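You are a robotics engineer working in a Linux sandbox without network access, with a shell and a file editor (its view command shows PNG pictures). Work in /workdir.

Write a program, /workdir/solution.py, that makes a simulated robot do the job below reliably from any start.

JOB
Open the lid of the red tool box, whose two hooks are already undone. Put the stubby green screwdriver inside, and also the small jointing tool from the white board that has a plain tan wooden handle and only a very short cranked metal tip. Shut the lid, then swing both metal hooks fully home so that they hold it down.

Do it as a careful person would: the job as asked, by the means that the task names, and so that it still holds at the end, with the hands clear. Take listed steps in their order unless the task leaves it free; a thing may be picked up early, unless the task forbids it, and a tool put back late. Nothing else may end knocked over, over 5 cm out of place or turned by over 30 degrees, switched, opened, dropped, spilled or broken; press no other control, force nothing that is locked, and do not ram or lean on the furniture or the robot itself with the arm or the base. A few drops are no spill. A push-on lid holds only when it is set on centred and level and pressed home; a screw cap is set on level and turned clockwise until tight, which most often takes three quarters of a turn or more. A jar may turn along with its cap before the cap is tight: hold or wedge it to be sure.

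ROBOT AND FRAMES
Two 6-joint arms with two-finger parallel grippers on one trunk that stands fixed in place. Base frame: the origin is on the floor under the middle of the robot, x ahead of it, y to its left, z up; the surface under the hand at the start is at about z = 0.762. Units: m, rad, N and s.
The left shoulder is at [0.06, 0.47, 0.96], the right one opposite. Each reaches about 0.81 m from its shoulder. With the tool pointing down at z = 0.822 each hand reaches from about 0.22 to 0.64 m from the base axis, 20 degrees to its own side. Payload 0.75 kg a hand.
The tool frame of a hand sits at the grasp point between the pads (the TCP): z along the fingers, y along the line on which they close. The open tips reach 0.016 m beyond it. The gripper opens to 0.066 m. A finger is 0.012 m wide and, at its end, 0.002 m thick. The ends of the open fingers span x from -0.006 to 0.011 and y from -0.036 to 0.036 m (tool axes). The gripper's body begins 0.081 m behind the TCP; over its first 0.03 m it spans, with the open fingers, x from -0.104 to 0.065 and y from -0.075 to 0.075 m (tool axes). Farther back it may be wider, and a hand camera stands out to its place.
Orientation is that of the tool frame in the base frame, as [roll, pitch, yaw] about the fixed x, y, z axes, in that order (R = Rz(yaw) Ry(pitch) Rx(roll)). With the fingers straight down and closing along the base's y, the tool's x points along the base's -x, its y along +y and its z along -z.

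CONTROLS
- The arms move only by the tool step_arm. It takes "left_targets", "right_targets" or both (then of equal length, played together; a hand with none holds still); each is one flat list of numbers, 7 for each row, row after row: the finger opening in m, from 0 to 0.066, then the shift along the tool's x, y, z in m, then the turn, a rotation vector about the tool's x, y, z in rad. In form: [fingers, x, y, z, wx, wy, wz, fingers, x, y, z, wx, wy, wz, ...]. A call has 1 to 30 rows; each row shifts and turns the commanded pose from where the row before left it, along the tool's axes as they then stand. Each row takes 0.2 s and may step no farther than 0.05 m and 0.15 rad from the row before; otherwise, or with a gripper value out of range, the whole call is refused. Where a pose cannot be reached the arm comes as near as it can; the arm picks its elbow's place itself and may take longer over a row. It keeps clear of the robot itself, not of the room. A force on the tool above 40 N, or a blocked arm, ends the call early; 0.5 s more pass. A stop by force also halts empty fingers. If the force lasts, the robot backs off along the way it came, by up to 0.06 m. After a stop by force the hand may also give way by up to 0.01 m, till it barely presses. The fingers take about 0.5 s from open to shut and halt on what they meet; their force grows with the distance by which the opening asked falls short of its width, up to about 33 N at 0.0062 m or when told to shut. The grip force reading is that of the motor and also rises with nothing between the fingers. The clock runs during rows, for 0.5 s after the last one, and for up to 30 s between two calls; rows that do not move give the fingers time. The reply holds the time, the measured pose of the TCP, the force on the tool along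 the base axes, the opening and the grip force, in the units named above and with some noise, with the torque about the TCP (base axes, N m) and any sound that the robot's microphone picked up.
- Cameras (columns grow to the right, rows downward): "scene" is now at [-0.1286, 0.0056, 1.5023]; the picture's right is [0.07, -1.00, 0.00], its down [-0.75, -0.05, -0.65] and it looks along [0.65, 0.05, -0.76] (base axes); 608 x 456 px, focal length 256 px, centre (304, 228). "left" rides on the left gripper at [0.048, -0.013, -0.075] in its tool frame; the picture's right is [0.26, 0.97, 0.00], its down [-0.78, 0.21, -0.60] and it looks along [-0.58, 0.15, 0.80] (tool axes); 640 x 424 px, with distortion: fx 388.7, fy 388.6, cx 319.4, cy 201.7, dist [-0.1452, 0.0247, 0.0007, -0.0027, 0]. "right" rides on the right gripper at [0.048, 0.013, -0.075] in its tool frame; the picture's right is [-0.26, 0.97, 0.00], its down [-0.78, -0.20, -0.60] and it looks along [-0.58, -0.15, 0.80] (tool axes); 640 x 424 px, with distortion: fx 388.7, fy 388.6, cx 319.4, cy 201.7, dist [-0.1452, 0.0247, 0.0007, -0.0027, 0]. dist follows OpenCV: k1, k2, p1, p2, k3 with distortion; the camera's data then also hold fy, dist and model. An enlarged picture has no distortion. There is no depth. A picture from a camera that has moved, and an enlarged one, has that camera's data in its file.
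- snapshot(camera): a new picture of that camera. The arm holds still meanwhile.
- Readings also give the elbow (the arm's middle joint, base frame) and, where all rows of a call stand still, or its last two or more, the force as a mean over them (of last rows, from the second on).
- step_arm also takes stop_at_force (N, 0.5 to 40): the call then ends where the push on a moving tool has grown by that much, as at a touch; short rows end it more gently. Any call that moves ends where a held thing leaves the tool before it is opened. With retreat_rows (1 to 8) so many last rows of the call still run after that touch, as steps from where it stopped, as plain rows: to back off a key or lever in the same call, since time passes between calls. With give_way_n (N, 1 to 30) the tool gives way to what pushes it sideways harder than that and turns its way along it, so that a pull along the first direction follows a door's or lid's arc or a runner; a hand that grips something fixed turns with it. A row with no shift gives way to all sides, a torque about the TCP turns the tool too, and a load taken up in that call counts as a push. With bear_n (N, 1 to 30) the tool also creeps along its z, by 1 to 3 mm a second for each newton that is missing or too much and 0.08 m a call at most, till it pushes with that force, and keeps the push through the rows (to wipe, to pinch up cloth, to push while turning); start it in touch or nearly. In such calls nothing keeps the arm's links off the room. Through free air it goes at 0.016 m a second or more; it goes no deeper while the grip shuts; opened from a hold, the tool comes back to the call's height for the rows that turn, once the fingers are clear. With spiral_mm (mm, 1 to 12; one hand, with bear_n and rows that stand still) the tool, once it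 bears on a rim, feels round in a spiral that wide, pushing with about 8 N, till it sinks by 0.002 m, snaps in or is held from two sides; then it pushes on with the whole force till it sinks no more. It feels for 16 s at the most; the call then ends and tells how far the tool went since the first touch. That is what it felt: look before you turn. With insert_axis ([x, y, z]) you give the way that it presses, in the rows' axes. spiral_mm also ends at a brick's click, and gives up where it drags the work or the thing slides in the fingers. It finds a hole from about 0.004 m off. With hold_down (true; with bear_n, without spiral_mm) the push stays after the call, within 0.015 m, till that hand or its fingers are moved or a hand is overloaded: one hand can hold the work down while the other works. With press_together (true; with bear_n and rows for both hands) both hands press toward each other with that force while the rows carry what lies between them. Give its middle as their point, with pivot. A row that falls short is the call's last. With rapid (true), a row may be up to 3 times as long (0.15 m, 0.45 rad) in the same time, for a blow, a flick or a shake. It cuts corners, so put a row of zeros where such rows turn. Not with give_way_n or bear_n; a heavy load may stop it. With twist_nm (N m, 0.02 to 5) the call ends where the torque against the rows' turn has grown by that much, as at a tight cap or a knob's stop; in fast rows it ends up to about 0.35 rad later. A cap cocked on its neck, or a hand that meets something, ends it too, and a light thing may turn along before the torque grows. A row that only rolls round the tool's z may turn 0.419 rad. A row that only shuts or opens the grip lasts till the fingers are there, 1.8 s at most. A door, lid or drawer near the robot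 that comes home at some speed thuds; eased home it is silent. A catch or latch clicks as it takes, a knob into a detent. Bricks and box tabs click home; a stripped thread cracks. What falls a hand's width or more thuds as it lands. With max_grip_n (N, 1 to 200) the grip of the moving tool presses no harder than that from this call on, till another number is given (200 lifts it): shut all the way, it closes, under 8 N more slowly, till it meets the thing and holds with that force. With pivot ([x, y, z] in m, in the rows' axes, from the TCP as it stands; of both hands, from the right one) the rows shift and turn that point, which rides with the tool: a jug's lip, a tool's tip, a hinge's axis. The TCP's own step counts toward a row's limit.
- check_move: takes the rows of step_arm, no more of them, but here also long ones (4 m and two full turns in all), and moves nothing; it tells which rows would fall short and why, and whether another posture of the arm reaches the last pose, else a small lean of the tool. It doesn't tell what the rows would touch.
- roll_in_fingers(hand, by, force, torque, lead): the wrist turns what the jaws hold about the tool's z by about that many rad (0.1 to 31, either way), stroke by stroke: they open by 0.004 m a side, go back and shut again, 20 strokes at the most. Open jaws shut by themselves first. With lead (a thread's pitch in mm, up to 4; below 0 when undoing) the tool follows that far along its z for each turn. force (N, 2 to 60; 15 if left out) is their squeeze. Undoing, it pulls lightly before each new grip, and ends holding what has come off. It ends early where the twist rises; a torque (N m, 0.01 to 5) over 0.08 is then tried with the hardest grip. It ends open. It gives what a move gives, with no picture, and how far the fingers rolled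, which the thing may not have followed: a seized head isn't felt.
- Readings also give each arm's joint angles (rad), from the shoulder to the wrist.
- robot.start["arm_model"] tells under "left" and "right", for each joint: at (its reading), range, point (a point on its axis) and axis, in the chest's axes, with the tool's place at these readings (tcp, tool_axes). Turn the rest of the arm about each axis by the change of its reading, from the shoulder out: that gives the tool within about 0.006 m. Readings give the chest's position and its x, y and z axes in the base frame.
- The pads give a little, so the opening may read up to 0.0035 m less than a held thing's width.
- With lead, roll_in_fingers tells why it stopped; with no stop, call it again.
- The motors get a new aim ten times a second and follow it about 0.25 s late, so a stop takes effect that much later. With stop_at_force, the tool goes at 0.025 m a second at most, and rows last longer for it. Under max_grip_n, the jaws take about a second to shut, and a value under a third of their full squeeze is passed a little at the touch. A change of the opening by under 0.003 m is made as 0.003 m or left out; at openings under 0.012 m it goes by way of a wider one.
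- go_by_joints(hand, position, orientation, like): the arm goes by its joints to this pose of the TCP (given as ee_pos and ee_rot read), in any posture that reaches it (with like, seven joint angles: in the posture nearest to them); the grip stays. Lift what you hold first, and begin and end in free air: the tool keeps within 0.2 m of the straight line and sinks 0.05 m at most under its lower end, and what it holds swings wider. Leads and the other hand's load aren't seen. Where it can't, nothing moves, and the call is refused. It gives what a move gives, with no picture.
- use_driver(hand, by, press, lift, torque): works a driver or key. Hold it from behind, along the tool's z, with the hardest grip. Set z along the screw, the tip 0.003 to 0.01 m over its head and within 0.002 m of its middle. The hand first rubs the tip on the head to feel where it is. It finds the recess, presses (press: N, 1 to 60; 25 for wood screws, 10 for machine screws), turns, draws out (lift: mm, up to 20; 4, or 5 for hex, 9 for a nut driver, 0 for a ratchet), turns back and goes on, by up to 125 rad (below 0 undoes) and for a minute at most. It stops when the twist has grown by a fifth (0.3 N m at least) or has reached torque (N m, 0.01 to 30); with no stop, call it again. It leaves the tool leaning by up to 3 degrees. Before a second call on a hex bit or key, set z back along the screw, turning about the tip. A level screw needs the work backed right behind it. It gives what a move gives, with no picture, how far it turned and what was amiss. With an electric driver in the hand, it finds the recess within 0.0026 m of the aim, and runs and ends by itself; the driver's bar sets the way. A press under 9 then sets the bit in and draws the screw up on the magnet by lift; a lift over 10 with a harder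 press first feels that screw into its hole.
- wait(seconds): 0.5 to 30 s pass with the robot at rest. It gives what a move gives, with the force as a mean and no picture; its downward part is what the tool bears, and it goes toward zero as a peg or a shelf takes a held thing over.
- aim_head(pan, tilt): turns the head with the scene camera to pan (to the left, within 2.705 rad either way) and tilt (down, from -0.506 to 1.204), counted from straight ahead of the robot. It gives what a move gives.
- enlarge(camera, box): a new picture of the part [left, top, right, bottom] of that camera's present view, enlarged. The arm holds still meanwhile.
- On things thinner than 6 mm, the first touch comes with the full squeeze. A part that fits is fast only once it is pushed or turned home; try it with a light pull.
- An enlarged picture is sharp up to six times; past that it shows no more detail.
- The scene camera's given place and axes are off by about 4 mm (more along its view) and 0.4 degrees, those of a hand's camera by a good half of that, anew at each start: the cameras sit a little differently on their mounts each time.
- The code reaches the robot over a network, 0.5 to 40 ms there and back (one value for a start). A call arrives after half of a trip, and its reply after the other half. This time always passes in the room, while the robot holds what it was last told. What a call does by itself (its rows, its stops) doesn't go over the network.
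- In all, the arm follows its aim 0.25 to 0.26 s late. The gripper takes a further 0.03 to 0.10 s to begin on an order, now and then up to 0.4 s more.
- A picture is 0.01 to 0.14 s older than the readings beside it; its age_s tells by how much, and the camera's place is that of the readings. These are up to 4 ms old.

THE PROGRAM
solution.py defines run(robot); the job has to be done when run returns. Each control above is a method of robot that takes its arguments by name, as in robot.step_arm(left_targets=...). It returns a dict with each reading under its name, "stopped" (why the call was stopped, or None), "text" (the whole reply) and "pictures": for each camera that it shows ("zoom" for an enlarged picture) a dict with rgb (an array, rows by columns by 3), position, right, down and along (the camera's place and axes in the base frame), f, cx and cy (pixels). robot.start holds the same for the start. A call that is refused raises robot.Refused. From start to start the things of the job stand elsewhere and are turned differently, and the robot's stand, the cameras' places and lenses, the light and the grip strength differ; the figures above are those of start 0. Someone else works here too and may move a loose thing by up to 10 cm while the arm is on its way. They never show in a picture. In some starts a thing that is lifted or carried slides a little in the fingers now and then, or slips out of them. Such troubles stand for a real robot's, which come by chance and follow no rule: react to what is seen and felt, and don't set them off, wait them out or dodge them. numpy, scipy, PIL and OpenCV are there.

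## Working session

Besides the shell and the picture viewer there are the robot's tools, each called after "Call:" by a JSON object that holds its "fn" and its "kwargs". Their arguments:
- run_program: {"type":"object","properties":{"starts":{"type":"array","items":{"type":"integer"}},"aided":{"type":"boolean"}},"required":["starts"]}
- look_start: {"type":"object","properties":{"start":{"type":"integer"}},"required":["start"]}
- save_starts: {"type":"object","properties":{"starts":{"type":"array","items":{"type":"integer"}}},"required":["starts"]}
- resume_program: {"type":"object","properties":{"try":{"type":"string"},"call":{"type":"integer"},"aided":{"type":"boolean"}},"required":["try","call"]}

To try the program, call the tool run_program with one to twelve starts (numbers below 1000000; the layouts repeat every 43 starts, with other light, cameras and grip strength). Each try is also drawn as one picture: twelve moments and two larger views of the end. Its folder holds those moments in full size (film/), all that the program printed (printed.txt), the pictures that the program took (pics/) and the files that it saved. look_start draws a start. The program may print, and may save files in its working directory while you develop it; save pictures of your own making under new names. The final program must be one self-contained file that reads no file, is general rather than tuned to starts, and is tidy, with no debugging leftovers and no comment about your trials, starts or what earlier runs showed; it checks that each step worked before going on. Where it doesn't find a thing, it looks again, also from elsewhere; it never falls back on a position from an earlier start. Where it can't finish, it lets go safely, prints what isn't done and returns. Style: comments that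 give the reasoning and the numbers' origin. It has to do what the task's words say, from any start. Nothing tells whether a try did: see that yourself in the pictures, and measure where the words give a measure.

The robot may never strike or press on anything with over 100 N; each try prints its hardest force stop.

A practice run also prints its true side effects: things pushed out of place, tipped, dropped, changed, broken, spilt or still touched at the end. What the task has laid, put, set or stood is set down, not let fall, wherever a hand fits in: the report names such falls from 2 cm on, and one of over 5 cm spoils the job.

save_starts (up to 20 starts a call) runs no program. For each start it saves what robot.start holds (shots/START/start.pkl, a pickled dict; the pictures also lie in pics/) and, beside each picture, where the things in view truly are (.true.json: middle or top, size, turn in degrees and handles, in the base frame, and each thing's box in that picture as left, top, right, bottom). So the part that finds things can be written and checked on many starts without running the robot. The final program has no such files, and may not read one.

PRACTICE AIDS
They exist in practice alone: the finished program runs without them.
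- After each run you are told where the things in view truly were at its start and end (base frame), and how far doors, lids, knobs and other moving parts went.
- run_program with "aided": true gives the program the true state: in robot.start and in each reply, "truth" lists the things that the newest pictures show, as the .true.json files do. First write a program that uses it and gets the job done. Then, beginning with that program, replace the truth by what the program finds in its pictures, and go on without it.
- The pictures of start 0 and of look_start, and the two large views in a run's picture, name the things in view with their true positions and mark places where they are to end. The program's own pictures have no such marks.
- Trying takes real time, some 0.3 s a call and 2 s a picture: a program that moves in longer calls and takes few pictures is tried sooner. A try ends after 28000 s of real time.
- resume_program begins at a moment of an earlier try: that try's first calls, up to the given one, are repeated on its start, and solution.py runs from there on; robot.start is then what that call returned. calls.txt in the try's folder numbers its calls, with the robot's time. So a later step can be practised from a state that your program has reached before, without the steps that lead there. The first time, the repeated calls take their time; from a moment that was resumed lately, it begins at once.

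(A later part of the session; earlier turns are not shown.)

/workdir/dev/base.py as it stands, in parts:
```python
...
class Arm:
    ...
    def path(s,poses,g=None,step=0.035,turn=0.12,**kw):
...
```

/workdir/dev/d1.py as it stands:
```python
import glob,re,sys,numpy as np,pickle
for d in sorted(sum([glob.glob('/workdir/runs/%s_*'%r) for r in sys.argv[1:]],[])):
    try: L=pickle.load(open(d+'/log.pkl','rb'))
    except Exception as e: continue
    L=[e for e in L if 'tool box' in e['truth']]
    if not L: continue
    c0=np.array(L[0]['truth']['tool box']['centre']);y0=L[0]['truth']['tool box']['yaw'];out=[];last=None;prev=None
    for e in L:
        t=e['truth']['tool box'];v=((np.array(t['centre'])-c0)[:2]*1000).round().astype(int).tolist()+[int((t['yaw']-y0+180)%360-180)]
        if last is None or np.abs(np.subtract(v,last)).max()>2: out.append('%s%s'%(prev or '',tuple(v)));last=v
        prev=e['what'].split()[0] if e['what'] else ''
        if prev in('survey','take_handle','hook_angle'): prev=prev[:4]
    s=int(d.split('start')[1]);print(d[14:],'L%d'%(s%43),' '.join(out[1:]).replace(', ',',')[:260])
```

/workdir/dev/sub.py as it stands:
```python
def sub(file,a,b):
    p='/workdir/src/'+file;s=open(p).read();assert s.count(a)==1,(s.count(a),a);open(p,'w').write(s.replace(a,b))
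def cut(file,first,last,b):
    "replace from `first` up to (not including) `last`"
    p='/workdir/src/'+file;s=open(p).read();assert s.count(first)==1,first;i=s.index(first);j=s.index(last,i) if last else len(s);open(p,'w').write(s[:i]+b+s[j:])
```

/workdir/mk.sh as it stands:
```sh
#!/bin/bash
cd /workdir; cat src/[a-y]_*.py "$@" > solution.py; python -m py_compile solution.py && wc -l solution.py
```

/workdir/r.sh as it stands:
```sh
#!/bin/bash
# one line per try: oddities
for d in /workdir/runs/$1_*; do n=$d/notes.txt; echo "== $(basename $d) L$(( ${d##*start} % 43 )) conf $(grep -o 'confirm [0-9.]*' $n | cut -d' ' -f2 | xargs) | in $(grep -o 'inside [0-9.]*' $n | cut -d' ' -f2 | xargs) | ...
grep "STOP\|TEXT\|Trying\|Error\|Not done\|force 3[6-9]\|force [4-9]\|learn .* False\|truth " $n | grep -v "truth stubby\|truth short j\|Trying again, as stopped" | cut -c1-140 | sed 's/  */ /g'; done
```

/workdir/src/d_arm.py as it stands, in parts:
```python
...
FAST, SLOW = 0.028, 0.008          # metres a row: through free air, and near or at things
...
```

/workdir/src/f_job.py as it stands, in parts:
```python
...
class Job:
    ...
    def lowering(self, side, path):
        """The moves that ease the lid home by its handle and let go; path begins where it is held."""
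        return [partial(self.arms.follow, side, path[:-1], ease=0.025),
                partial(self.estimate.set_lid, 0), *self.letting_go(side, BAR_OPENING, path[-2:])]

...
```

```bash
cd /workdir; python dev/d1.py 029; ./r.sh 029 | grep -v "learn .* False\|truth tool box \[\|truth tan" | cut -c1-200; for s in 189 173; do awk '{print}' runs/029_start$s/trace.txt | sed 's/  */ /g; s/take_handle/th/; s/\[ /[/g' | head -17 | cut -c1-100; done
```

```text
029_start173 L1 take(-9,-1,1) take(-11,2,1)
029_start174 L2 take(4,-3,1) shut_hook(6,-8,2) shut_hook(5,-3,0)
029_start189 L17 take(11,5,0) shut_hook(14,0,1) shut_hook(15,3,1)
029_start190 L18 take(3,0,1) shut_hook(5,-6,1) shut_hook(4,-3,1)
029_start191 L19 take(6,0,-1) take(11,1,-1) shut_hook(13,-4,-1) shut_hook(15,0,-1)
029_start194 L22 take(0,-3,0) shut_hook(-1,-8,0) shut_hook(1,-4,0)
029_start196 L24 take(2,-3,0) shut_hook(4,-8,1) shut_hook(2,-4,0)
029_start199 L27 take(3,2,0) take(6,3,1) shut_hook(6,-5,2) shut_hook(4,1,1)
== 029_start173 L1 conf 0.76 0.32 0.36 0.31 0.3 0.68 | in 0.86 0.71 | spotmin 0.43 | room 9 9 9 | hook 0.41 0.19 2;0.47 0.29 1; cpu 110
== 029_start174 L2 conf 0.78 0.72 | in 0.91 0.59 | spotmin 0.48 | room 6 6 6 | hook 0.59 0.27 0;0.53 0.22 1; cpu 103
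[118] TEXT heard: thud
== 029_start189 L17 conf 0.71 0.7 | in 0.91 0.54 | spotmin 0.47 | room 7 7 7 | hook 0.62 0.28 1;0.49 0.2 0; cpu 107
== 029_start190 L18 conf 0.79 0.66 | in 0.92 0.52 | spotmin 0.46 | room 4 4 4 | hook 0.62 0.25 0;0.5 0.23 1; cpu 100
== 029_start191 L19 conf 0.74 0.69 0.52 0.6 | in 0.91 0.46 | spotmin 0.46 | room 6 6 6 | hook 0.62 0.28 1;0.47 0.21 2; cpu 111
[138] TEXT heard: thud
== 029_start194 L22 conf 0.7 0.35 0.71 | in 0.85 0.57 | spotmin 0.47 | room 9 9 8 | hook 0.55 0.3 1;0.58 0.25 2; cpu 101
== 029_start196 L24 conf 0.75 0.69 | in 0.96 0.55 | spotmin 0.48 | room 9 9 9 | hook 0.57 0.26 -3;0.46 0.27 3; cpu 102
== 029_start199 L27 conf 0.73 0.68 | in 0.92 0.5 | spotmin 0.47 | room 8 8 8 | hook 0.61 0.27 -2;0.43 0.25 1; cpu 103
31 th 1 l [271.3 545. 1159.6] box [387 -84 822] -98.0 lid -0.0 [50.3, 50.3]
32 th 23 l [378.6 1.3 998.7] box [387 -84 822] -98.0 lid -0.0 [50.3, 50.3]
34 th 6 l [387.9 -30.8 967.6] box [387 -84 822] -98.0 lid -0.0 [50.3, 50.3]
35 th 4 l [395.8 -48.7 950.1] box [387 -84 822] -98.0 lid -0.0 [50.3, 50.3]
36 th 1 l [395.8 -50.1 950.9] box [387 -84 822] -98.0 lid -0.0 [50.3, 50.3]
37 th 19 l [432.8 -58.2 983.6] box [392 -87 822] -98.0 lid 21.4 [50.4, 50.4]
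38 th 3 l [434.2 -58.4 984. ] box [392 -87 822] -98.0 lid 22.2 [50.4, 50.4]
39 th 3 l [434.6 -58.4 984.2] box [392 -87 822] -98.0 lid 22.4 [50.4, 50.4]
40 th 3 l [440. -52.5 985.1] box [397 -82 822] -98.0 lid 22.9 [50.4, 50.4]
41 th 20 r [259.9 -230.6 1001.7] box [398 -79 822] -98.0 lid 23.8 [50.5, 50.5]
43 th 6 r [281.1 -231.7 983.1] box [398 -78 822] -98.0 lid 24.2 [50.6, 50.6]
44 th 9 r [320.6 -236.4 974.9] box [399 -78 822] -98.0 lid 24.5 [50.6, 50.6]
45 th 1 l [449.3 -44.1 993. ] box [398 -77 822] -98.0 lid 22.7 [50.6, 50.6]
46 th 5 l [440.4 -3.3 1049.1] box [398 -77 822] -98.0 lid 22.6 [50.6, 50.7]
47 th 23 l [269.2 546.5 1156.5] box [399 -77 822] -98.0 lid 23.0 [50.7, 50.8]
48 th 24 r [357.9 -238.5 1016.5] box [399 -77 822] -98.0 lid 39.6 [50.8, 50.8]
49 th 23 r [439.9 -248.9 1053.6] box [399 -77 822] -98.0 lid 66.5 [50.9, 50.9]
52 th 1 l [270.1 542.8 1159. ] box [354 -129 822] 90.0 lid -0.0 [50.3, 50.3]
53 th 24 l [363.9 -38.4 1007. ] box [354 -129 822] 90.0 lid -0.0 [50.3, 50.3]
55 th 6 l [360.9 -69.3 974.6] box [354 -129 822] 90.0 lid -0.0 [50.3, 50.3]
56 th 4 l [362.9 -86.2 954.9] box [354 -129 822] 90.0 lid -0.0 [50.3, 50.3]
57 th 1 l [362.9 -86.6 954.5] box [354 -129 822] 90.0 lid -0.0 [50.3, 50.3]
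58 th 20 l [332.1 -77.7 975. ] box [349 -124 822] 90.0 lid 20.4 [50.3, 50.3]
59 th 3 l [326.2 -79. 977.4] box [348 -125 822] 90.0 lid 22.7 [50.3, 50.3]
60 th 3 l [319.4 -83.6 979.6] box [345 -129 822] 91.0 lid 24.8 [50.3, 50.3]
61 th 3 l [317.9 -85.3 980.5] box [344 -130 822] 91.0 lid 25.5 [50.3, 50.3]
62 th 15 r [464.1 -281.5 1019.3] box [345 -130 823] 91.0 lid 25.9 [50.3, 50.3]
64 th 5 r [443.8 -286.1 997.2] box [345 -130 823] 91.0 lid 26.1 [50.5, 50.5]
65 th 9 r [399.4 -285.9 993.2] box [345 -130 823] 91.0 lid 26.3 [50.6, 50.6]
66 th 1 l [321.7 -87. 993. ] box [344 -130 822] 91.0 lid 25.1 [51.7, 51.1]
67 th 5 l [302.4 -36.8 1042.7] box [344 -130 822] 91.0 lid 25.1 [51.8, 51.1]
68 th 24 l [275. 541.8 1155.1] box [344 -130 822] 91.0 lid 25.3 [51.9, 51.2]
69 th 25 r [279.3 -281.5 1064.7] box [344 -130 822] 91.0 lid 69.8 [52.0, 51.3]
70 th 24 r [178.1 -279.7 1052.3] box [344 -130 822] 91.0 lid 105.0 [52.0, 51.4]
```

```bash
cd /workdir; awk '$1>=108 && $1<=121' runs/029_start174/trace.txt | sed 's/  */ /g; s/take_handle/th/; s/\[ /[/g' | cut -c1-100;  awk '$1>=130 && $1<=140' runs/029_start191/trace.txt | sed 's/  */ /g; s/take_handle/th/; s/\[ /[/g' | cut -c1-100; grep -c thud runs/028*/notes.txt | xargs
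```

```text
108 shut_lid 28 l [398.3 195.1 982.5] box [450 42 822] -89.0 lid 25.7 [51.3, 52.0]
109 shut_lid 3 l [398.6 196.5 984.3] box [450 42 822] -89.0 lid 26.2 [51.4, 52.0]
110 th 1 r [279.8 -541.2 1164.2] box [450 42 822] -89.0 lid 26.2 [51.4, 52.1]
111 th 22 r [487.7 -42.8 1048.1] box [450 42 822] -89.0 lid 26.1 [51.5, 52.2]
113 th 6 r [494.7 -14.3 1014.6] box [450 42 822] -89.0 lid 26.2 [51.5, 52.2]
114 th 4 r [498. 3.9 993.5] box [450 42 822] -89.0 lid 26.2 [51.5, 52.2]
115 th 1 r [497.7 5.7 993.1] box [450 43 823] -89.0 lid 26.2 [51.5, 52.2]
116 th 17 l [336.4 196. 1009.2] box [451 43 823] -89.0 lid 25.9 [51.6, 52.3]
117 th 22 l [285.9 545.9 1160.7] box [451 43 823] -88.0 lid 25.6 [51.7, 52.4]
118 th 27 r [463.4 -0.6 952.6] box [453 39 823] -88.0 lid -0.0 [51.8, 52.5]
119 th 1 r [459.1 2. 952.5] box [453 39 823] -88.0 lid -0.0 [51.8, 52.5]
120 th 5 r [429.6 -41.9 1000.4] box [453 39 823] -88.0 lid -0.0 [51.8, 52.5]
130 th 1 l [278.5 544.9 1159.2] box [379 -114 822] -97.0 lid 25.7 [51.3, 51.3]
131 th 24 l [425.6 -29.5 1041.7] box [379 -114 822] -97.0 lid 25.6 [51.4, 51.4]
133 th 6 l [427.9 -62.7 1013.2] box [379 -114 822] -97.0 lid 25.6 [51.5, 51.4]
134 th 4 l [429.6 -83.9 995. ] box [379 -114 822] -97.0 lid 25.6 [51.5, 51.5]
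135 th 1 l [429.2 -85.1 994.4] box [379 -114 822] -97.0 lid 26.5 [51.5, 51.5]
136 th 13 r [259.9 -282.9 1001.1] box [379 -114 822] -97.0 lid 26.5 [51.6, 51.6]
137 th 20 r [280.5 -539.4 1160. ] box [380 -115 822] -97.0 lid 26.4 [51.7, 51.6]
138 th 20 l [394. -79. 955.7] box [384 -113 822] -97.0 lid -0.0 [51.7, 51.7]
139 th 1 l [389.1 -80.4 955.4] box [384 -113 822] -97.0 lid -0.0 [51.8, 51.7]
140 th 5 l [374.7 -25.9 1001.6] box [384 -113 822] -97.0 lid -0.0 [51.8, 51.7]
runs/028_start173/notes.txt:0 runs/028_start174/notes.txt:1 runs/028_start175/notes.txt:1 runs/028_start181/notes.txt:1 runs/028_start183/notes.txt:1 runs/028_start184/notes.txt:1 runs/028_start188/notes.txt:0 runs/028_start193/notes.txt:0
```

```bash
cd /workdir/dev; python - <<'E'
from sub import *
sub('f_job.py','partial(self.arms.follow, side, path[:-1], ease=0.025),','partial(self.arms.follow, side, path[:-1], SLOW / 2, ease=0.025),')
E
cd ..; ./mk.sh dev/z_log.py
```

```text
2066 solution.py
```

Call:
{"fn": "run_program", "kwargs": {"starts": [186,187,198,200,201,202,203,204,205,207,208,209], "aided": true}}

```text
start 186: the program ran to its end; ended at 629 s after 249 calls; force stops 0; side effects: none; picture: runs/030_start186/film.png
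truly, at the start (base frame, m): tool box lid middle [0.325, -0.052, 0.915], turned to -0.0 degrees (shut 0.0, open 105.0); stubby screwdriver middle [0.38, 0.31, 0.939], turned -90.0 degrees; tool box middle [0.325, -0.052, 0.822], turned -89.0 degrees; short jointer middle [0.674, -0.333, 0.792], turned 67.0 degrees; right tool box hook middle [0.223, -0.196, 0.869], turned to 50.3 degrees (shut 0.0, open 80.0); left tool box hook middle [0.219, 0.089, 0.869], turned to 50.3 degrees (shut 0.0, open 80.0); lid middle [0.38, 0.31, 0.921], turned -90.0 degrees; emulsion tin middle [0.38, 0.31, 0.84], turned -90.0 degrees
truly, at the end (base frame, m): tool box lid middle [0.329, -0.056, 0.915], turned to -0.0 degrees (shut 0.0, open 105.0); tool box middle [0.329, -0.056, 0.822], turned -89.0 degrees; right tool box hook middle [0.227, -0.176, 0.889], turned to 0.0 degrees (shut 0.0, open 80.0); left tool box hook middle [0.223, 0.062, 0.889], turned to 0.0 degrees (shut 0.0, open 80.0); lid middle [0.38, 0.31, 0.921], turned -90.0 degrees; emulsion tin middle [0.38, 0.31, 0.84], turned -90.0 degrees
truly, parts that move: tool box lid turns from 0 (shut) to 105 (open) degrees: -0 at the start, -0 to 105 on the way, -0 at the end; right tool box hook turns from 0 (shut) to 80 (open) degrees: 50.3 at the start, -0 to 51.9 on the way, 0 at the end; left tool box hook turns from 0 (shut) to 80 (open) degrees: 50.3 at the start, -0 to 51.8 on the way, 0 at the end; safety drawer slides from 0 (shut) to 330 (open) mm: 0 at the start, 0 to 0 on the way, 0 at the end
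Trying again, as the jointer is not where it was.
Both tools are in the box; the lid is shut and both hooks are home.

start 187: the program ran to its end; ended at 369 s after 143 calls; force stops 0; side effects: tool box was pushed out of place; picture: runs/030_start187/film.png
truly, at the start (base frame, m): tool box lid middle [0.405, -0.068, 0.915], turned to -0.0 degrees (shut 0.0, open 105.0); stubby screwdriver middle [0.38, 0.31, 0.939], turned -90.0 degrees; tool box middle [0.404, -0.068, 0.822], turned 103.0 degrees; short jointer middle [0.674, -0.333, 0.792], turned 67.0 degrees; lid middle [0.38, 0.31, 0.921], turned -90.0 degrees; emulsion tin middle [0.38, 0.31, 0.84], turned -90.0 degrees
truly, at the end (base frame, m): tool box lid middle [0.365, -0.128, 0.915], turned to -0.0 degrees (shut 0.0, open 105.0); tool box middle [0.364, -0.128, 0.822], turned 94.0 degrees; right tool box hook middle [0.459, -0.002, 0.889], turned to 0.0 degrees (shut 0.0, open 80.0); left tool box hook middle [0.478, -0.239, 0.889], turned to 0.0 degrees (shut 0.0, open 80.0); lid middle [0.38, 0.31, 0.921], turned -90.0 degrees; emulsion tin middle [0.38, 0.31, 0.84], turned -90.0 degrees
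truly, parts that move: tool box lid turns from 0 (shut) to 105 (open) degrees: -0 at the start, -0 to 105 on the way, -0 at the end; right tool box hook turns from 0 (shut) to 80 (open) degrees: 50.2 at the start, -0 to 52.3 on the way, 0 at the end; left tool box hook turns from 0 (shut) to 80 (open) degrees: 51.2 at the start, -0 to 52 on the way, 0 at the end; safety drawer slides from 0 (shut) to 330 (open) mm: 0 at the start, 0 to 0 on the way, 0 at the end
Both tools are in the box; the lid is shut and both hooks are home.

start 198: the program ran to its end; ended at 450 s after 174 calls; force stops 0; side effects: none; picture: runs/030_start198/film.png
truly, at the start (base frame, m): tool box lid middle [0.433, -0.039, 0.915], turned to -0.0 degrees (shut 0.0, open 105.0); stubby screwdriver middle [0.38, 0.31, 0.939], turned -90.0 degrees; tool box middle [0.434, -0.039, 0.822], turned -92.0 degrees; short jointer middle [0.674, -0.333, 0.792], turned 67.0 degrees; right tool box hook middle [0.325, -0.179, 0.87], turned to 50.0 degrees (shut 0.0, open 80.0); left tool box hook middle [0.333, 0.106, 0.869], turned to 50.7 degrees (shut 0.0, open 80.0); lid middle [0.38, 0.31, 0.921], turned -90.0 degrees; emulsion tin middle [0.38, 0.31, 0.84], turned -90.0 degrees
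truly, at the end (base frame, m): tool box lid middle [0.442, -0.033, 0.915], turned to -0.0 degrees (shut 0.0, open 105.0); tool box middle [0.443, -0.033, 0.822], turned -91.0 degrees; right tool box hook middle [0.336, -0.15, 0.889], turned to 0.0 degrees (shut 0.0, open 80.0); left tool box hook middle [0.341, 0.088, 0.889], turned to 0.0 degrees (shut 0.0, open 80.0); lid middle [0.38, 0.31, 0.921], turned -90.0 degrees; emulsion tin middle [0.38, 0.31, 0.84], turned -90.0 degrees
truly, parts that move: tool box lid turns from 0 (shut) to 105 (open) degrees: -0 at the start, -0 to 105 on the way, -0 at the end; right tool box hook turns from 0 (shut) to 80 (open) degrees: 50 at the start, -0 to 52.5 on the way, 0 at the end; left tool box hook turns from 0 (shut) to 80 (open) degrees: 50.7 at the start, -0 to 52.5 on the way, 0 at the end
Both tools are in the box; the lid is shut and both hooks are home.

start 200: the program ran to its end; ended at 400 s after 157 calls; force stops 0; side effects: none; picture: runs/030_start200/film.png
truly, at the start (base frame, m): tool box lid middle [0.391, -0.041, 0.915], turned to -0.0 degrees (shut 0.0, open 105.0); stubby screwdriver middle [0.38, 0.31, 0.939], turned -90.0 degrees; tool box middle [0.391, -0.041, 0.822], turned -100.0 degrees; short jointer middle [0.674, -0.333, 0.792], turned 67.0 degrees; right tool box hook middle [0.264, -0.164, 0.869], turned to 50.3 degrees (shut 0.0, open 80.0); left tool box hook middle [0.312, 0.117, 0.869], turned to 50.3 degrees (shut 0.0, open 80.0); lid middle [0.38, 0.31, 0.921], turned -90.0 degrees; emulsion tin middle [0.38, 0.31, 0.84], turned -90.0 degrees
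truly, at the end (base frame, m): tool box lid middle [0.401, -0.041, 0.915], turned to -0.0 degrees (shut 0.0, open 105.0); tool box middle [0.402, -0.041, 0.822], turned -99.0 degrees; right tool box hook middle [0.28, -0.142, 0.889], turned to 0.0 degrees (shut 0.0, open 80.0); left tool box hook middle [0.317, 0.093, 0.889], turned to 0.0 degrees (shut 0.0, open 80.0); lid middle [0.38, 0.31, 0.921], turned -90.0 degrees; emulsion tin middle [0.38, 0.31, 0.84], turned -90.0 degrees
truly, parts that move: tool box lid turns from 0 (shut) to 105 (open) degrees: -0 at the start, -0 to 105 on the way, -0 at the end; right tool box hook turns from 0 (shut) to 80 (open) degrees: 50.3 at the start, -0 to 52 on the way, 0 at the end; left tool box hook turns from 0 (shut) to 80 (open) degrees: 50.3 at the start, -0 to 52 on the way, 0 at the end; safety drawer slides from 0 (shut) to 330 (open) mm: 0 at the start, 0 to 0 on the way, 0 at the end
Both tools are in the box; the lid is shut and both hooks are home.

start 201: the program ran to its end; ended at 392 s after 151 calls; force stops 0; side effects: none; picture: runs/030_start201/film.png
truly, at the start (base frame, m): tool box lid middle [0.407, -0.062, 0.915], turned to -0.0 degrees (shut 0.0, open 105.0); stubby screwdriver middle [0.38, 0.31, 0.939], turned -90.0 degrees; tool box middle [0.407, -0.062, 0.822], turned 98.0 degrees; short jointer middle [0.674, -0.333, 0.792], turned 67.0 degrees; lid middle [0.38, 0.31, 0.921], turned -90.0 degrees; emulsion tin middle [0.38, 0.31, 0.84], turned -90.0 degrees
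truly, at the end (base frame, m): tool box lid middle [0.406, -0.065, 0.915], turned to -0.0 degrees (shut 0.0, open 105.0); tool box middle [0.406, -0.065, 0.822], turned 98.0 degrees; right tool box hook middle [0.494, 0.067, 0.889], turned to 0.0 degrees (shut 0.0, open 80.0); left tool box hook middle [0.525, -0.169, 0.889], turned to 0.0 degrees (shut 0.0, open 80.0); lid middle [0.38, 0.31, 0.921], turned -90.0 degrees; emulsion tin middle [0.38, 0.31, 0.84], turned -90.0 degrees
truly, parts that move: tool box lid turns from 0 (shut) to 105 (open) degrees: -0 at the start, -0 to 105 on the way, -0 at the end; safety drawer slides from 0 (shut) to 330 (open) mm: 0 at the start, 0 to 0 on the way, 0 at the end; right tool box hook turns from 0 (shut) to 80 (open) degrees: 50.2 at the start, -0 to 51.6 on the way, 0 at the end; left tool box hook turns from 0 (shut) to 80 (open) degrees: 50.2 at the start, -0 to 51.4 on the way, 0 at the end
Both tools are in the box; the lid is shut and both hooks are home.

start 202: the program ran to its end; ended at 410 s after 154 calls; force stops 0; side effects: none; picture: runs/030_start202/film.png
truly, at the start (base frame, m): tool box lid middle [0.32, -0.05, 0.915], turned to -0.0 degrees (shut 0.0, open 105.0); stubby screwdriver middle [0.38, 0.26, 0.939], turned -90.0 degrees; tool box middle [0.32, -0.05, 0.822], turned -89.0 degrees; short jointer middle [0.674, -0.383, 0.792], turned 67.0 degrees; right tool box hook middle [0.217, -0.194, 0.869], turned to 50.3 degrees (shut 0.0, open 80.0); left tool box hook middle [0.214, 0.091, 0.869], turned to 50.3 degrees (shut 0.0, open 80.0); lid middle [0.38, 0.26, 0.921], turned -90.0 degrees; emulsion tin middle [0.38, 0.26, 0.84], turned -90.0 degrees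; tan rag middle [0.563, -0.163, 0.765], its own corners [[0.588, -0.072, 0.769], [0.509, -0.194, 0.763], [0.59, -0.252, 0.767], [0.51, -0.132, 0.763]], 62% lying open
truly, at the end (base frame, m): tool box lid middle [0.326, -0.046, 0.915], turned to -0.0 degrees (shut 0.0, open 105.0); tool box middle [0.327, -0.046, 0.822], turned -89.0 degrees; right tool box hook middle [0.225, -0.167, 0.889], turned to 0.0 degrees (shut 0.0, open 80.0); left tool box hook middle [0.22, 0.071, 0.889], turned to 0.0 degrees (shut 0.0, open 80.0); lid middle [0.38, 0.26, 0.921], turned -90.0 degrees
truly, parts that move: tool box lid turns from 0 (shut) to 105 (open) degrees: -0 at the start, -0 to 105 on the way, -0 at the end; right tool box hook turns from 0 (shut) to 80 (open) degrees: 50.3 at the start, -0 to 52.2 on the way, 0 at the end; left tool box hook turns from 0 (shut) to 80 (open) degrees: 50.3 at the start, -0 to 52 on the way, 0 at the end; safety drawer slides from 0 (shut) to 330 (open) mm: 0 at the start, 0 to 0 on the way, 0 at the end
Both tools are in the box; the lid is shut and both hooks are home.

start 203: the program ran to its end; ended at 383 s after 150 calls; force stops 0; side effects: none; picture: runs/030_start203/film.png
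truly, at the start (base frame, m): tool box lid middle [0.416, 0.043, 0.915], turned to -0.0 degrees (shut 0.0, open 105.0); stubby screwdriver middle [0.38, 0.41, 0.939], turned -90.0 degrees; tool box middle [0.416, 0.043, 0.822], turned -95.0 degrees; short jointer middle [0.674, -0.233, 0.792], turned 67.0 degrees; right tool box hook middle [0.299, -0.09, 0.869], turned to 50.3 degrees (shut 0.0, open 80.0); left tool box hook middle [0.325, 0.195, 0.869], turned to 50.3 degrees (shut 0.0, open 80.0); lid middle [0.38, 0.41, 0.921], turned -90.0 degrees; emulsion tin middle [0.38, 0.41, 0.84], turned -90.0 degrees
truly, at the end (base frame, m): tool box lid middle [0.417, 0.047, 0.915], turned to -0.0 degrees (shut 0.0, open 105.0); tool box middle [0.417, 0.047, 0.822], turned -95.0 degrees; right tool box hook middle [0.303, -0.062, 0.889], turned to 0.0 degrees (shut 0.0, open 80.0); left tool box hook middle [0.324, 0.175, 0.889], turned to 0.0 degrees (shut 0.0, open 80.0); lid middle [0.38, 0.41, 0.921], turned -90.0 degrees; emulsion tin middle [0.38, 0.41, 0.84], turned -90.0 degrees
truly, parts that move: tool box lid turns from 0 (shut) to 105 (open) degrees: -0 at the start, -0 to 105 on the way, -0 at the end; right tool box hook turns from 0 (shut) to 80 (open) degrees: 50.3 at the start, -0 to 52.1 on the way, 0 at the end; left tool box hook turns from 0 (shut) to 80 (open) degrees: 50.3 at the start, -0 to 52.1 on the way, 0 at the end; safety drawer slides from 0 (shut) to 330 (open) mm: 0 at the start, 0 to 0 on the way, 0 at the end
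Both tools are in the box; the lid is shut and both hooks are home.

start 204: the program ran to its end; ended at 391 s after 149 calls; force stops 0; side effects: none; picture: runs/030_start204/film.png
truly, at the start (base frame, m): tool box lid middle [0.345, -0.066, 0.915], turned to -0.0 degrees (shut 0.0, open 105.0); stubby screwdriver middle [0.38, 0.31, 0.939], turned -90.0 degrees; tool box middle [0.345, -0.066, 0.822], turned -74.0 degrees; short jointer middle [0.674, -0.333, 0.792], turned 67.0 degrees; right tool box hook middle [0.285, -0.232, 0.869], turned to 50.3 degrees (shut 0.0, open 80.0); left tool box hook middle [0.205, 0.042, 0.869], turned to 50.3 degrees (shut 0.0, open 80.0); lid middle [0.38, 0.31, 0.921], turned -90.0 degrees; emulsion tin middle [0.38, 0.31, 0.84], turned -90.0 degrees; tan rag middle [0.563, -0.114, 0.765], its own corners [[0.588, -0.022, 0.769], [0.509, -0.144, 0.763], [0.59, -0.202, 0.767], [0.51, -0.082, 0.763]], 62% lying open
truly, at the end (base frame, m): tool box lid middle [0.348, -0.063, 0.915], turned to -0.0 degrees (shut 0.0, open 105.0); tool box middle [0.349, -0.063, 0.822], turned -73.0 degrees; right tool box hook middle [0.283, -0.207, 0.889], turned to 0.0 degrees (shut 0.0, open 80.0); left tool box hook middle [0.215, 0.021, 0.889], turned to 0.0 degrees (shut 0.0, open 80.0); lid middle [0.38, 0.31, 0.921], turned -90.0 degrees; emulsion tin middle [0.38, 0.31, 0.84], turned -90.0 degrees
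truly, parts that move: tool box lid turns from 0 (shut) to 105 (open) degrees: -0 at the start, -0 to 105 on the way, -0 at the end; right tool box hook turns from 0 (shut) to 80 (open) degrees: 50.3 at the start, -0 to 52.1 on the way, 0 at the end; left tool box hook turns from 0 (shut) to 80 (open) degrees: 50.3 at the start, -0 to 52.1 on the way, 0 at the end; safety drawer slides from 0 (shut) to 330 (open) mm: 0 at the start, 0 to 0 on the way, 0 at the end
Both tools are in the box; the lid is shut and both hooks are home.

start 205: the program ran to its end; ended at 398 s after 154 calls; force stops 0; side effects: none; picture: runs/030_start205/film.png
truly, at the start (base frame, m): tool box lid middle [0.361, -0.089, 0.915], turned to -0.0 degrees (shut 0.0, open 105.0); stubby screwdriver middle [0.38, 0.31, 0.939], turned -90.0 degrees; tool box middle [0.361, -0.089, 0.822], turned -67.0 degrees; short jointer middle [0.674, -0.333, 0.792], turned 67.0 degrees; right tool box hook middle [0.32, -0.261, 0.869], turned to 50.3 degrees (shut 0.0, open 80.0); left tool box hook middle [0.209, 0.002, 0.869], turned to 50.3 degrees (shut 0.0, open 80.0); lid middle [0.38, 0.31, 0.921], turned -90.0 degrees; emulsion tin middle [0.38, 0.31, 0.84], turned -90.0 degrees
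truly, at the end (base frame, m): tool box lid middle [0.36, -0.087, 0.915], turned to -0.0 degrees (shut 0.0, open 105.0); tool box middle [0.36, -0.087, 0.822], turned -68.0 degrees; right tool box hook middle [0.309, -0.237, 0.889], turned to 0.0 degrees (shut 0.0, open 80.0); left tool box hook middle [0.218, -0.017, 0.889], turned to 0.0 degrees (shut 0.0, open 80.0); lid middle [0.38, 0.31, 0.921], turned -90.0 degrees; emulsion tin middle [0.38, 0.31, 0.84], turned -90.0 degrees
truly, parts that move: tool box lid turns from 0 (shut) to 105 (open) degrees: -0 at the start, -0 to 105 on the way, -0 at the end; right tool box hook turns from 0 (shut) to 80 (open) degrees: 50.3 at the start, -0 to 52.1 on the way, 0 at the end; left tool box hook turns from 0 (shut) to 80 (open) degrees: 50.3 at the start, -0 to 52 on the way, 0 at the end
Both tools are in the box; the lid is shut and both hooks are home.

start 207: the program ran to its end; ended at 445 s after 161 calls; force stops 0; side effects: none; picture: runs/030_start207/film.png
truly, at the start (base frame, m): tool box lid middle [0.419, -0.084, 0.915], turned to -0.0 degrees (shut 0.0, open 105.0); stubby screwdriver middle [0.38, 0.31, 0.939], turned -90.0 degrees; tool box middle [0.419, -0.084, 0.822], turned 101.0 degrees; short jointer middle [0.674, -0.333, 0.792], turned 67.0 degrees; lid middle [0.38, 0.31, 0.921], turned -90.0 degrees; emulsion tin middle [0.38, 0.31, 0.84], turned -90.0 degrees
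truly, at the end (base frame, m): tool box lid middle [0.415, -0.086, 0.915], turned to -0.0 degrees (shut 0.0, open 105.0); tool box middle [0.415, -0.086, 0.822], turned 100.0 degrees; right tool box hook middle [0.497, 0.05, 0.89], turned to 0.0 degrees (shut 0.0, open 80.0); left tool box hook middle [0.539, -0.185, 0.89], turned to 0.0 degrees (shut 0.0, open 80.0); lid middle [0.38, 0.31, 0.921], turned -90.0 degrees; emulsion tin middle [0.38, 0.31, 0.84], turned -90.0 degrees
truly, parts that move: tool box lid turns from 0 (shut) to 105 (open) degrees: -0 at the start, -0 to 105 on the way, -0 at the end; left tool box hook turns from 0 (shut) to 80 (open) degrees: 50.1 at the start, -0 to 51.4 on the way, 0 at the end; right tool box hook turns from 0 (shut) to 80 (open) degrees: 50.3 at the start, -0 to 51.6 on the way, 0 at the end; safety drawer slides from 0 (shut) to 330 (open) mm: 0 at the start, 0 to 0 on the way, 0 at the end
Both tools are in the box; the lid is shut and both hooks are home.

start 208: the program ran to its end; ended at 385 s after 144 calls; force stops 0; side effects: none; picture: runs/030_start208/film.png
truly, at the start (base frame, m): tool box lid middle [0.36, 0.052, 0.915], turned to -0.0 degrees (shut 0.0, open 105.0); stubby screwdriver middle [0.38, 0.41, 0.939], turned -90.0 degrees; tool box middle [0.36, 0.052, 0.822], turned 73.0 degrees; short jointer middle [0.674, -0.233, 0.792], turned 67.0 degrees; left tool box hook middle [0.417, -0.115, 0.869], turned to 50.3 degrees (shut 0.0, open 80.0); lid middle [0.38, 0.41, 0.921], turned -90.0 degrees; emulsion tin middle [0.38, 0.41, 0.84], turned -90.0 degrees
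truly, at the end (base frame, m): tool box lid middle [0.359, 0.057, 0.915], turned to -0.0 degrees (shut 0.0, open 105.0); tool box middle [0.359, 0.058, 0.822], turned 74.0 degrees; right tool box hook middle [0.493, 0.142, 0.889], turned to 0.0 degrees (shut 0.0, open 80.0); left tool box hook middle [0.426, -0.086, 0.889], turned to 0.0 degrees (shut 0.0, open 80.0); lid middle [0.38, 0.41, 0.921], turned -90.0 degrees; emulsion tin middle [0.38, 0.41, 0.84], turned -90.0 degrees
truly, parts that move: tool box lid turns from 0 (shut) to 105 (open) degrees: -0 at the start, -0 to 105 on the way, -0 at the end; left tool box hook turns from 0 (shut) to 80 (open) degrees: 50.3 at the start, -0 to 51.6 on the way, 0 at the end; right tool box hook turns from 0 (shut) to 80 (open) degrees: 50.3 at the start, -0 to 51.6 on the way, 0 at the end; safety drawer slides from 0 (shut) to 330 (open) mm: 0 at the start, 0 to 0 on the way, 0 at the end
Both tools are in the box; the lid is shut and both hooks are home.

start 209: the program ran to its end; ended at 839 s after 370 calls; force stops 0; side effects: short jointer on the floor; picture: runs/030_start209/film.png
truly, at the start (base frame, m): tool box lid middle [0.358, 0.018, 0.915], turned to -0.0 degrees (shut 0.0, open 105.0); stubby screwdriver middle [0.38, 0.36, 0.939], turned -90.0 degrees; tool box middle [0.358, 0.018, 0.822], turned -106.0 degrees; short jointer middle [0.674, -0.283, 0.792], turned 67.0 degrees; right tool box hook middle [0.219, -0.091, 0.869], turned to 50.3 degrees (shut 0.0, open 80.0); left tool box hook middle [0.296, 0.184, 0.869], turned to 50.3 degrees (shut 0.0, open 80.0); lid middle [0.38, 0.36, 0.921], turned -90.0 degrees; emulsion tin middle [0.38, 0.36, 0.84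], turned -90.0 degrees; tan rag middle [0.563, -0.064, 0.765], its own corners [[0.588, 0.028, 0.769], [0.509, -0.094, 0.763], [0.59, -0.152, 0.767], [0.51, -0.032, 0.763]], 62% lying open
truly, at the end (base frame, m): tool box lid middle [0.509, -0.022, 0.968], turned to 105.0 degrees (shut 0.0, open 105.0); stubby screwdriver middle [0.328, 0.066, 0.782], turned -163.0 degrees; tool box middle [0.362, 0.02, 0.822], turned -106.0 degrees; short jointer middle [0.792, -0.58, 0.037], turned 157.0 degrees; right tool box hook middle [0.222, -0.09, 0.869], turned to 50.9 degrees (shut 0.0, open 80.0); left tool box hook middle [0.3, 0.185, 0.869], turned to 50.9 degrees (shut 0.0, open 80.0); lid middle [0.38, 0.36, 0.921], turned -90.0 degrees; emulsion tin middle [0.38, 0.36, 0.84], turned -90.0 degrees
truly, parts that move: tool box lid turns from 0 (shut) to 105 (open) degrees: -0 at the start, -0 to 105 on the way, 105 at the end; right tool box hook turns from 0 (shut) to 80 (open) degrees: 50.3 at the start, 50.3 to 50.9 on the way, 50.9 at the end; left tool box hook turns from 0 (shut) to 80 (open) degrees: 50.3 at the start, 50.3 to 50.9 on the way, 50.9 at the end; safety drawer slides from 0 (shut) to 330 (open) mm: 0 at the start, 0 to 0 on the way, 0 at the end; fixings drawer slides from 0 (shut) to 330 (open) mm: 0 at the start, 0 to 0 on the way, 0 at the end
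Trying again, as stopped in row 6 (right hand): the held thing left the tool; the commanded pose is now the measured one.
Trying again, as the jointer is not to be seen.
Trying again, as the jointer is not to be seen.
Trying again, as the jointer is not to be seen.
Trying again, as the jointer is not to be seen.
Not done: put the jointer in the box, shut the lid, swing the hooks home
```

```bash
cd /workdir; ls; python dev/d1.py 030 | head -40; wc -l src/*.py
```

```text
__pycache__
dev
mk.sh
mont.py
n.sh
pics
r.sh
runs
shots
sl.sh
solution.py
src
start0
tab.py
view
030_start186 L14 take(3,-2,0) shut_hook(4,-6,0)
030_start187 L15 take(-40,-59,-8)
030_start198 L26 take(7,3,1) shut_hook(9,6,1)
030_start200 L28 take(8,4,0) shut_hook(10,-2,1)
030_start201 L29 shut_hook(-1,-3,0)
030_start202 L30 take(4,5,0) shut_hook(5,0,1) shut_hook(7,4,0)
030_start203 L31 shut_hook(-1,-3,1) shut_hook(1,4,0)
030_start204 L32 take(3,2,1) shut_hook(4,-2,1) shut_hook(4,3,1)
030_start205 L33 
030_start207 L35 take(-3,-2,-1)
030_start208 L36 put(-3,2,0) shut_hook(-1,6,1)
030_start209 L37 take(4,2,0)
  389 src/a_geom.py
  294 src/b_plans.py
  367 src/c_sight.py
  152 src/d_arm.py
  146 src/e_things.py
  662 src/f_job.py
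 2010 total
```

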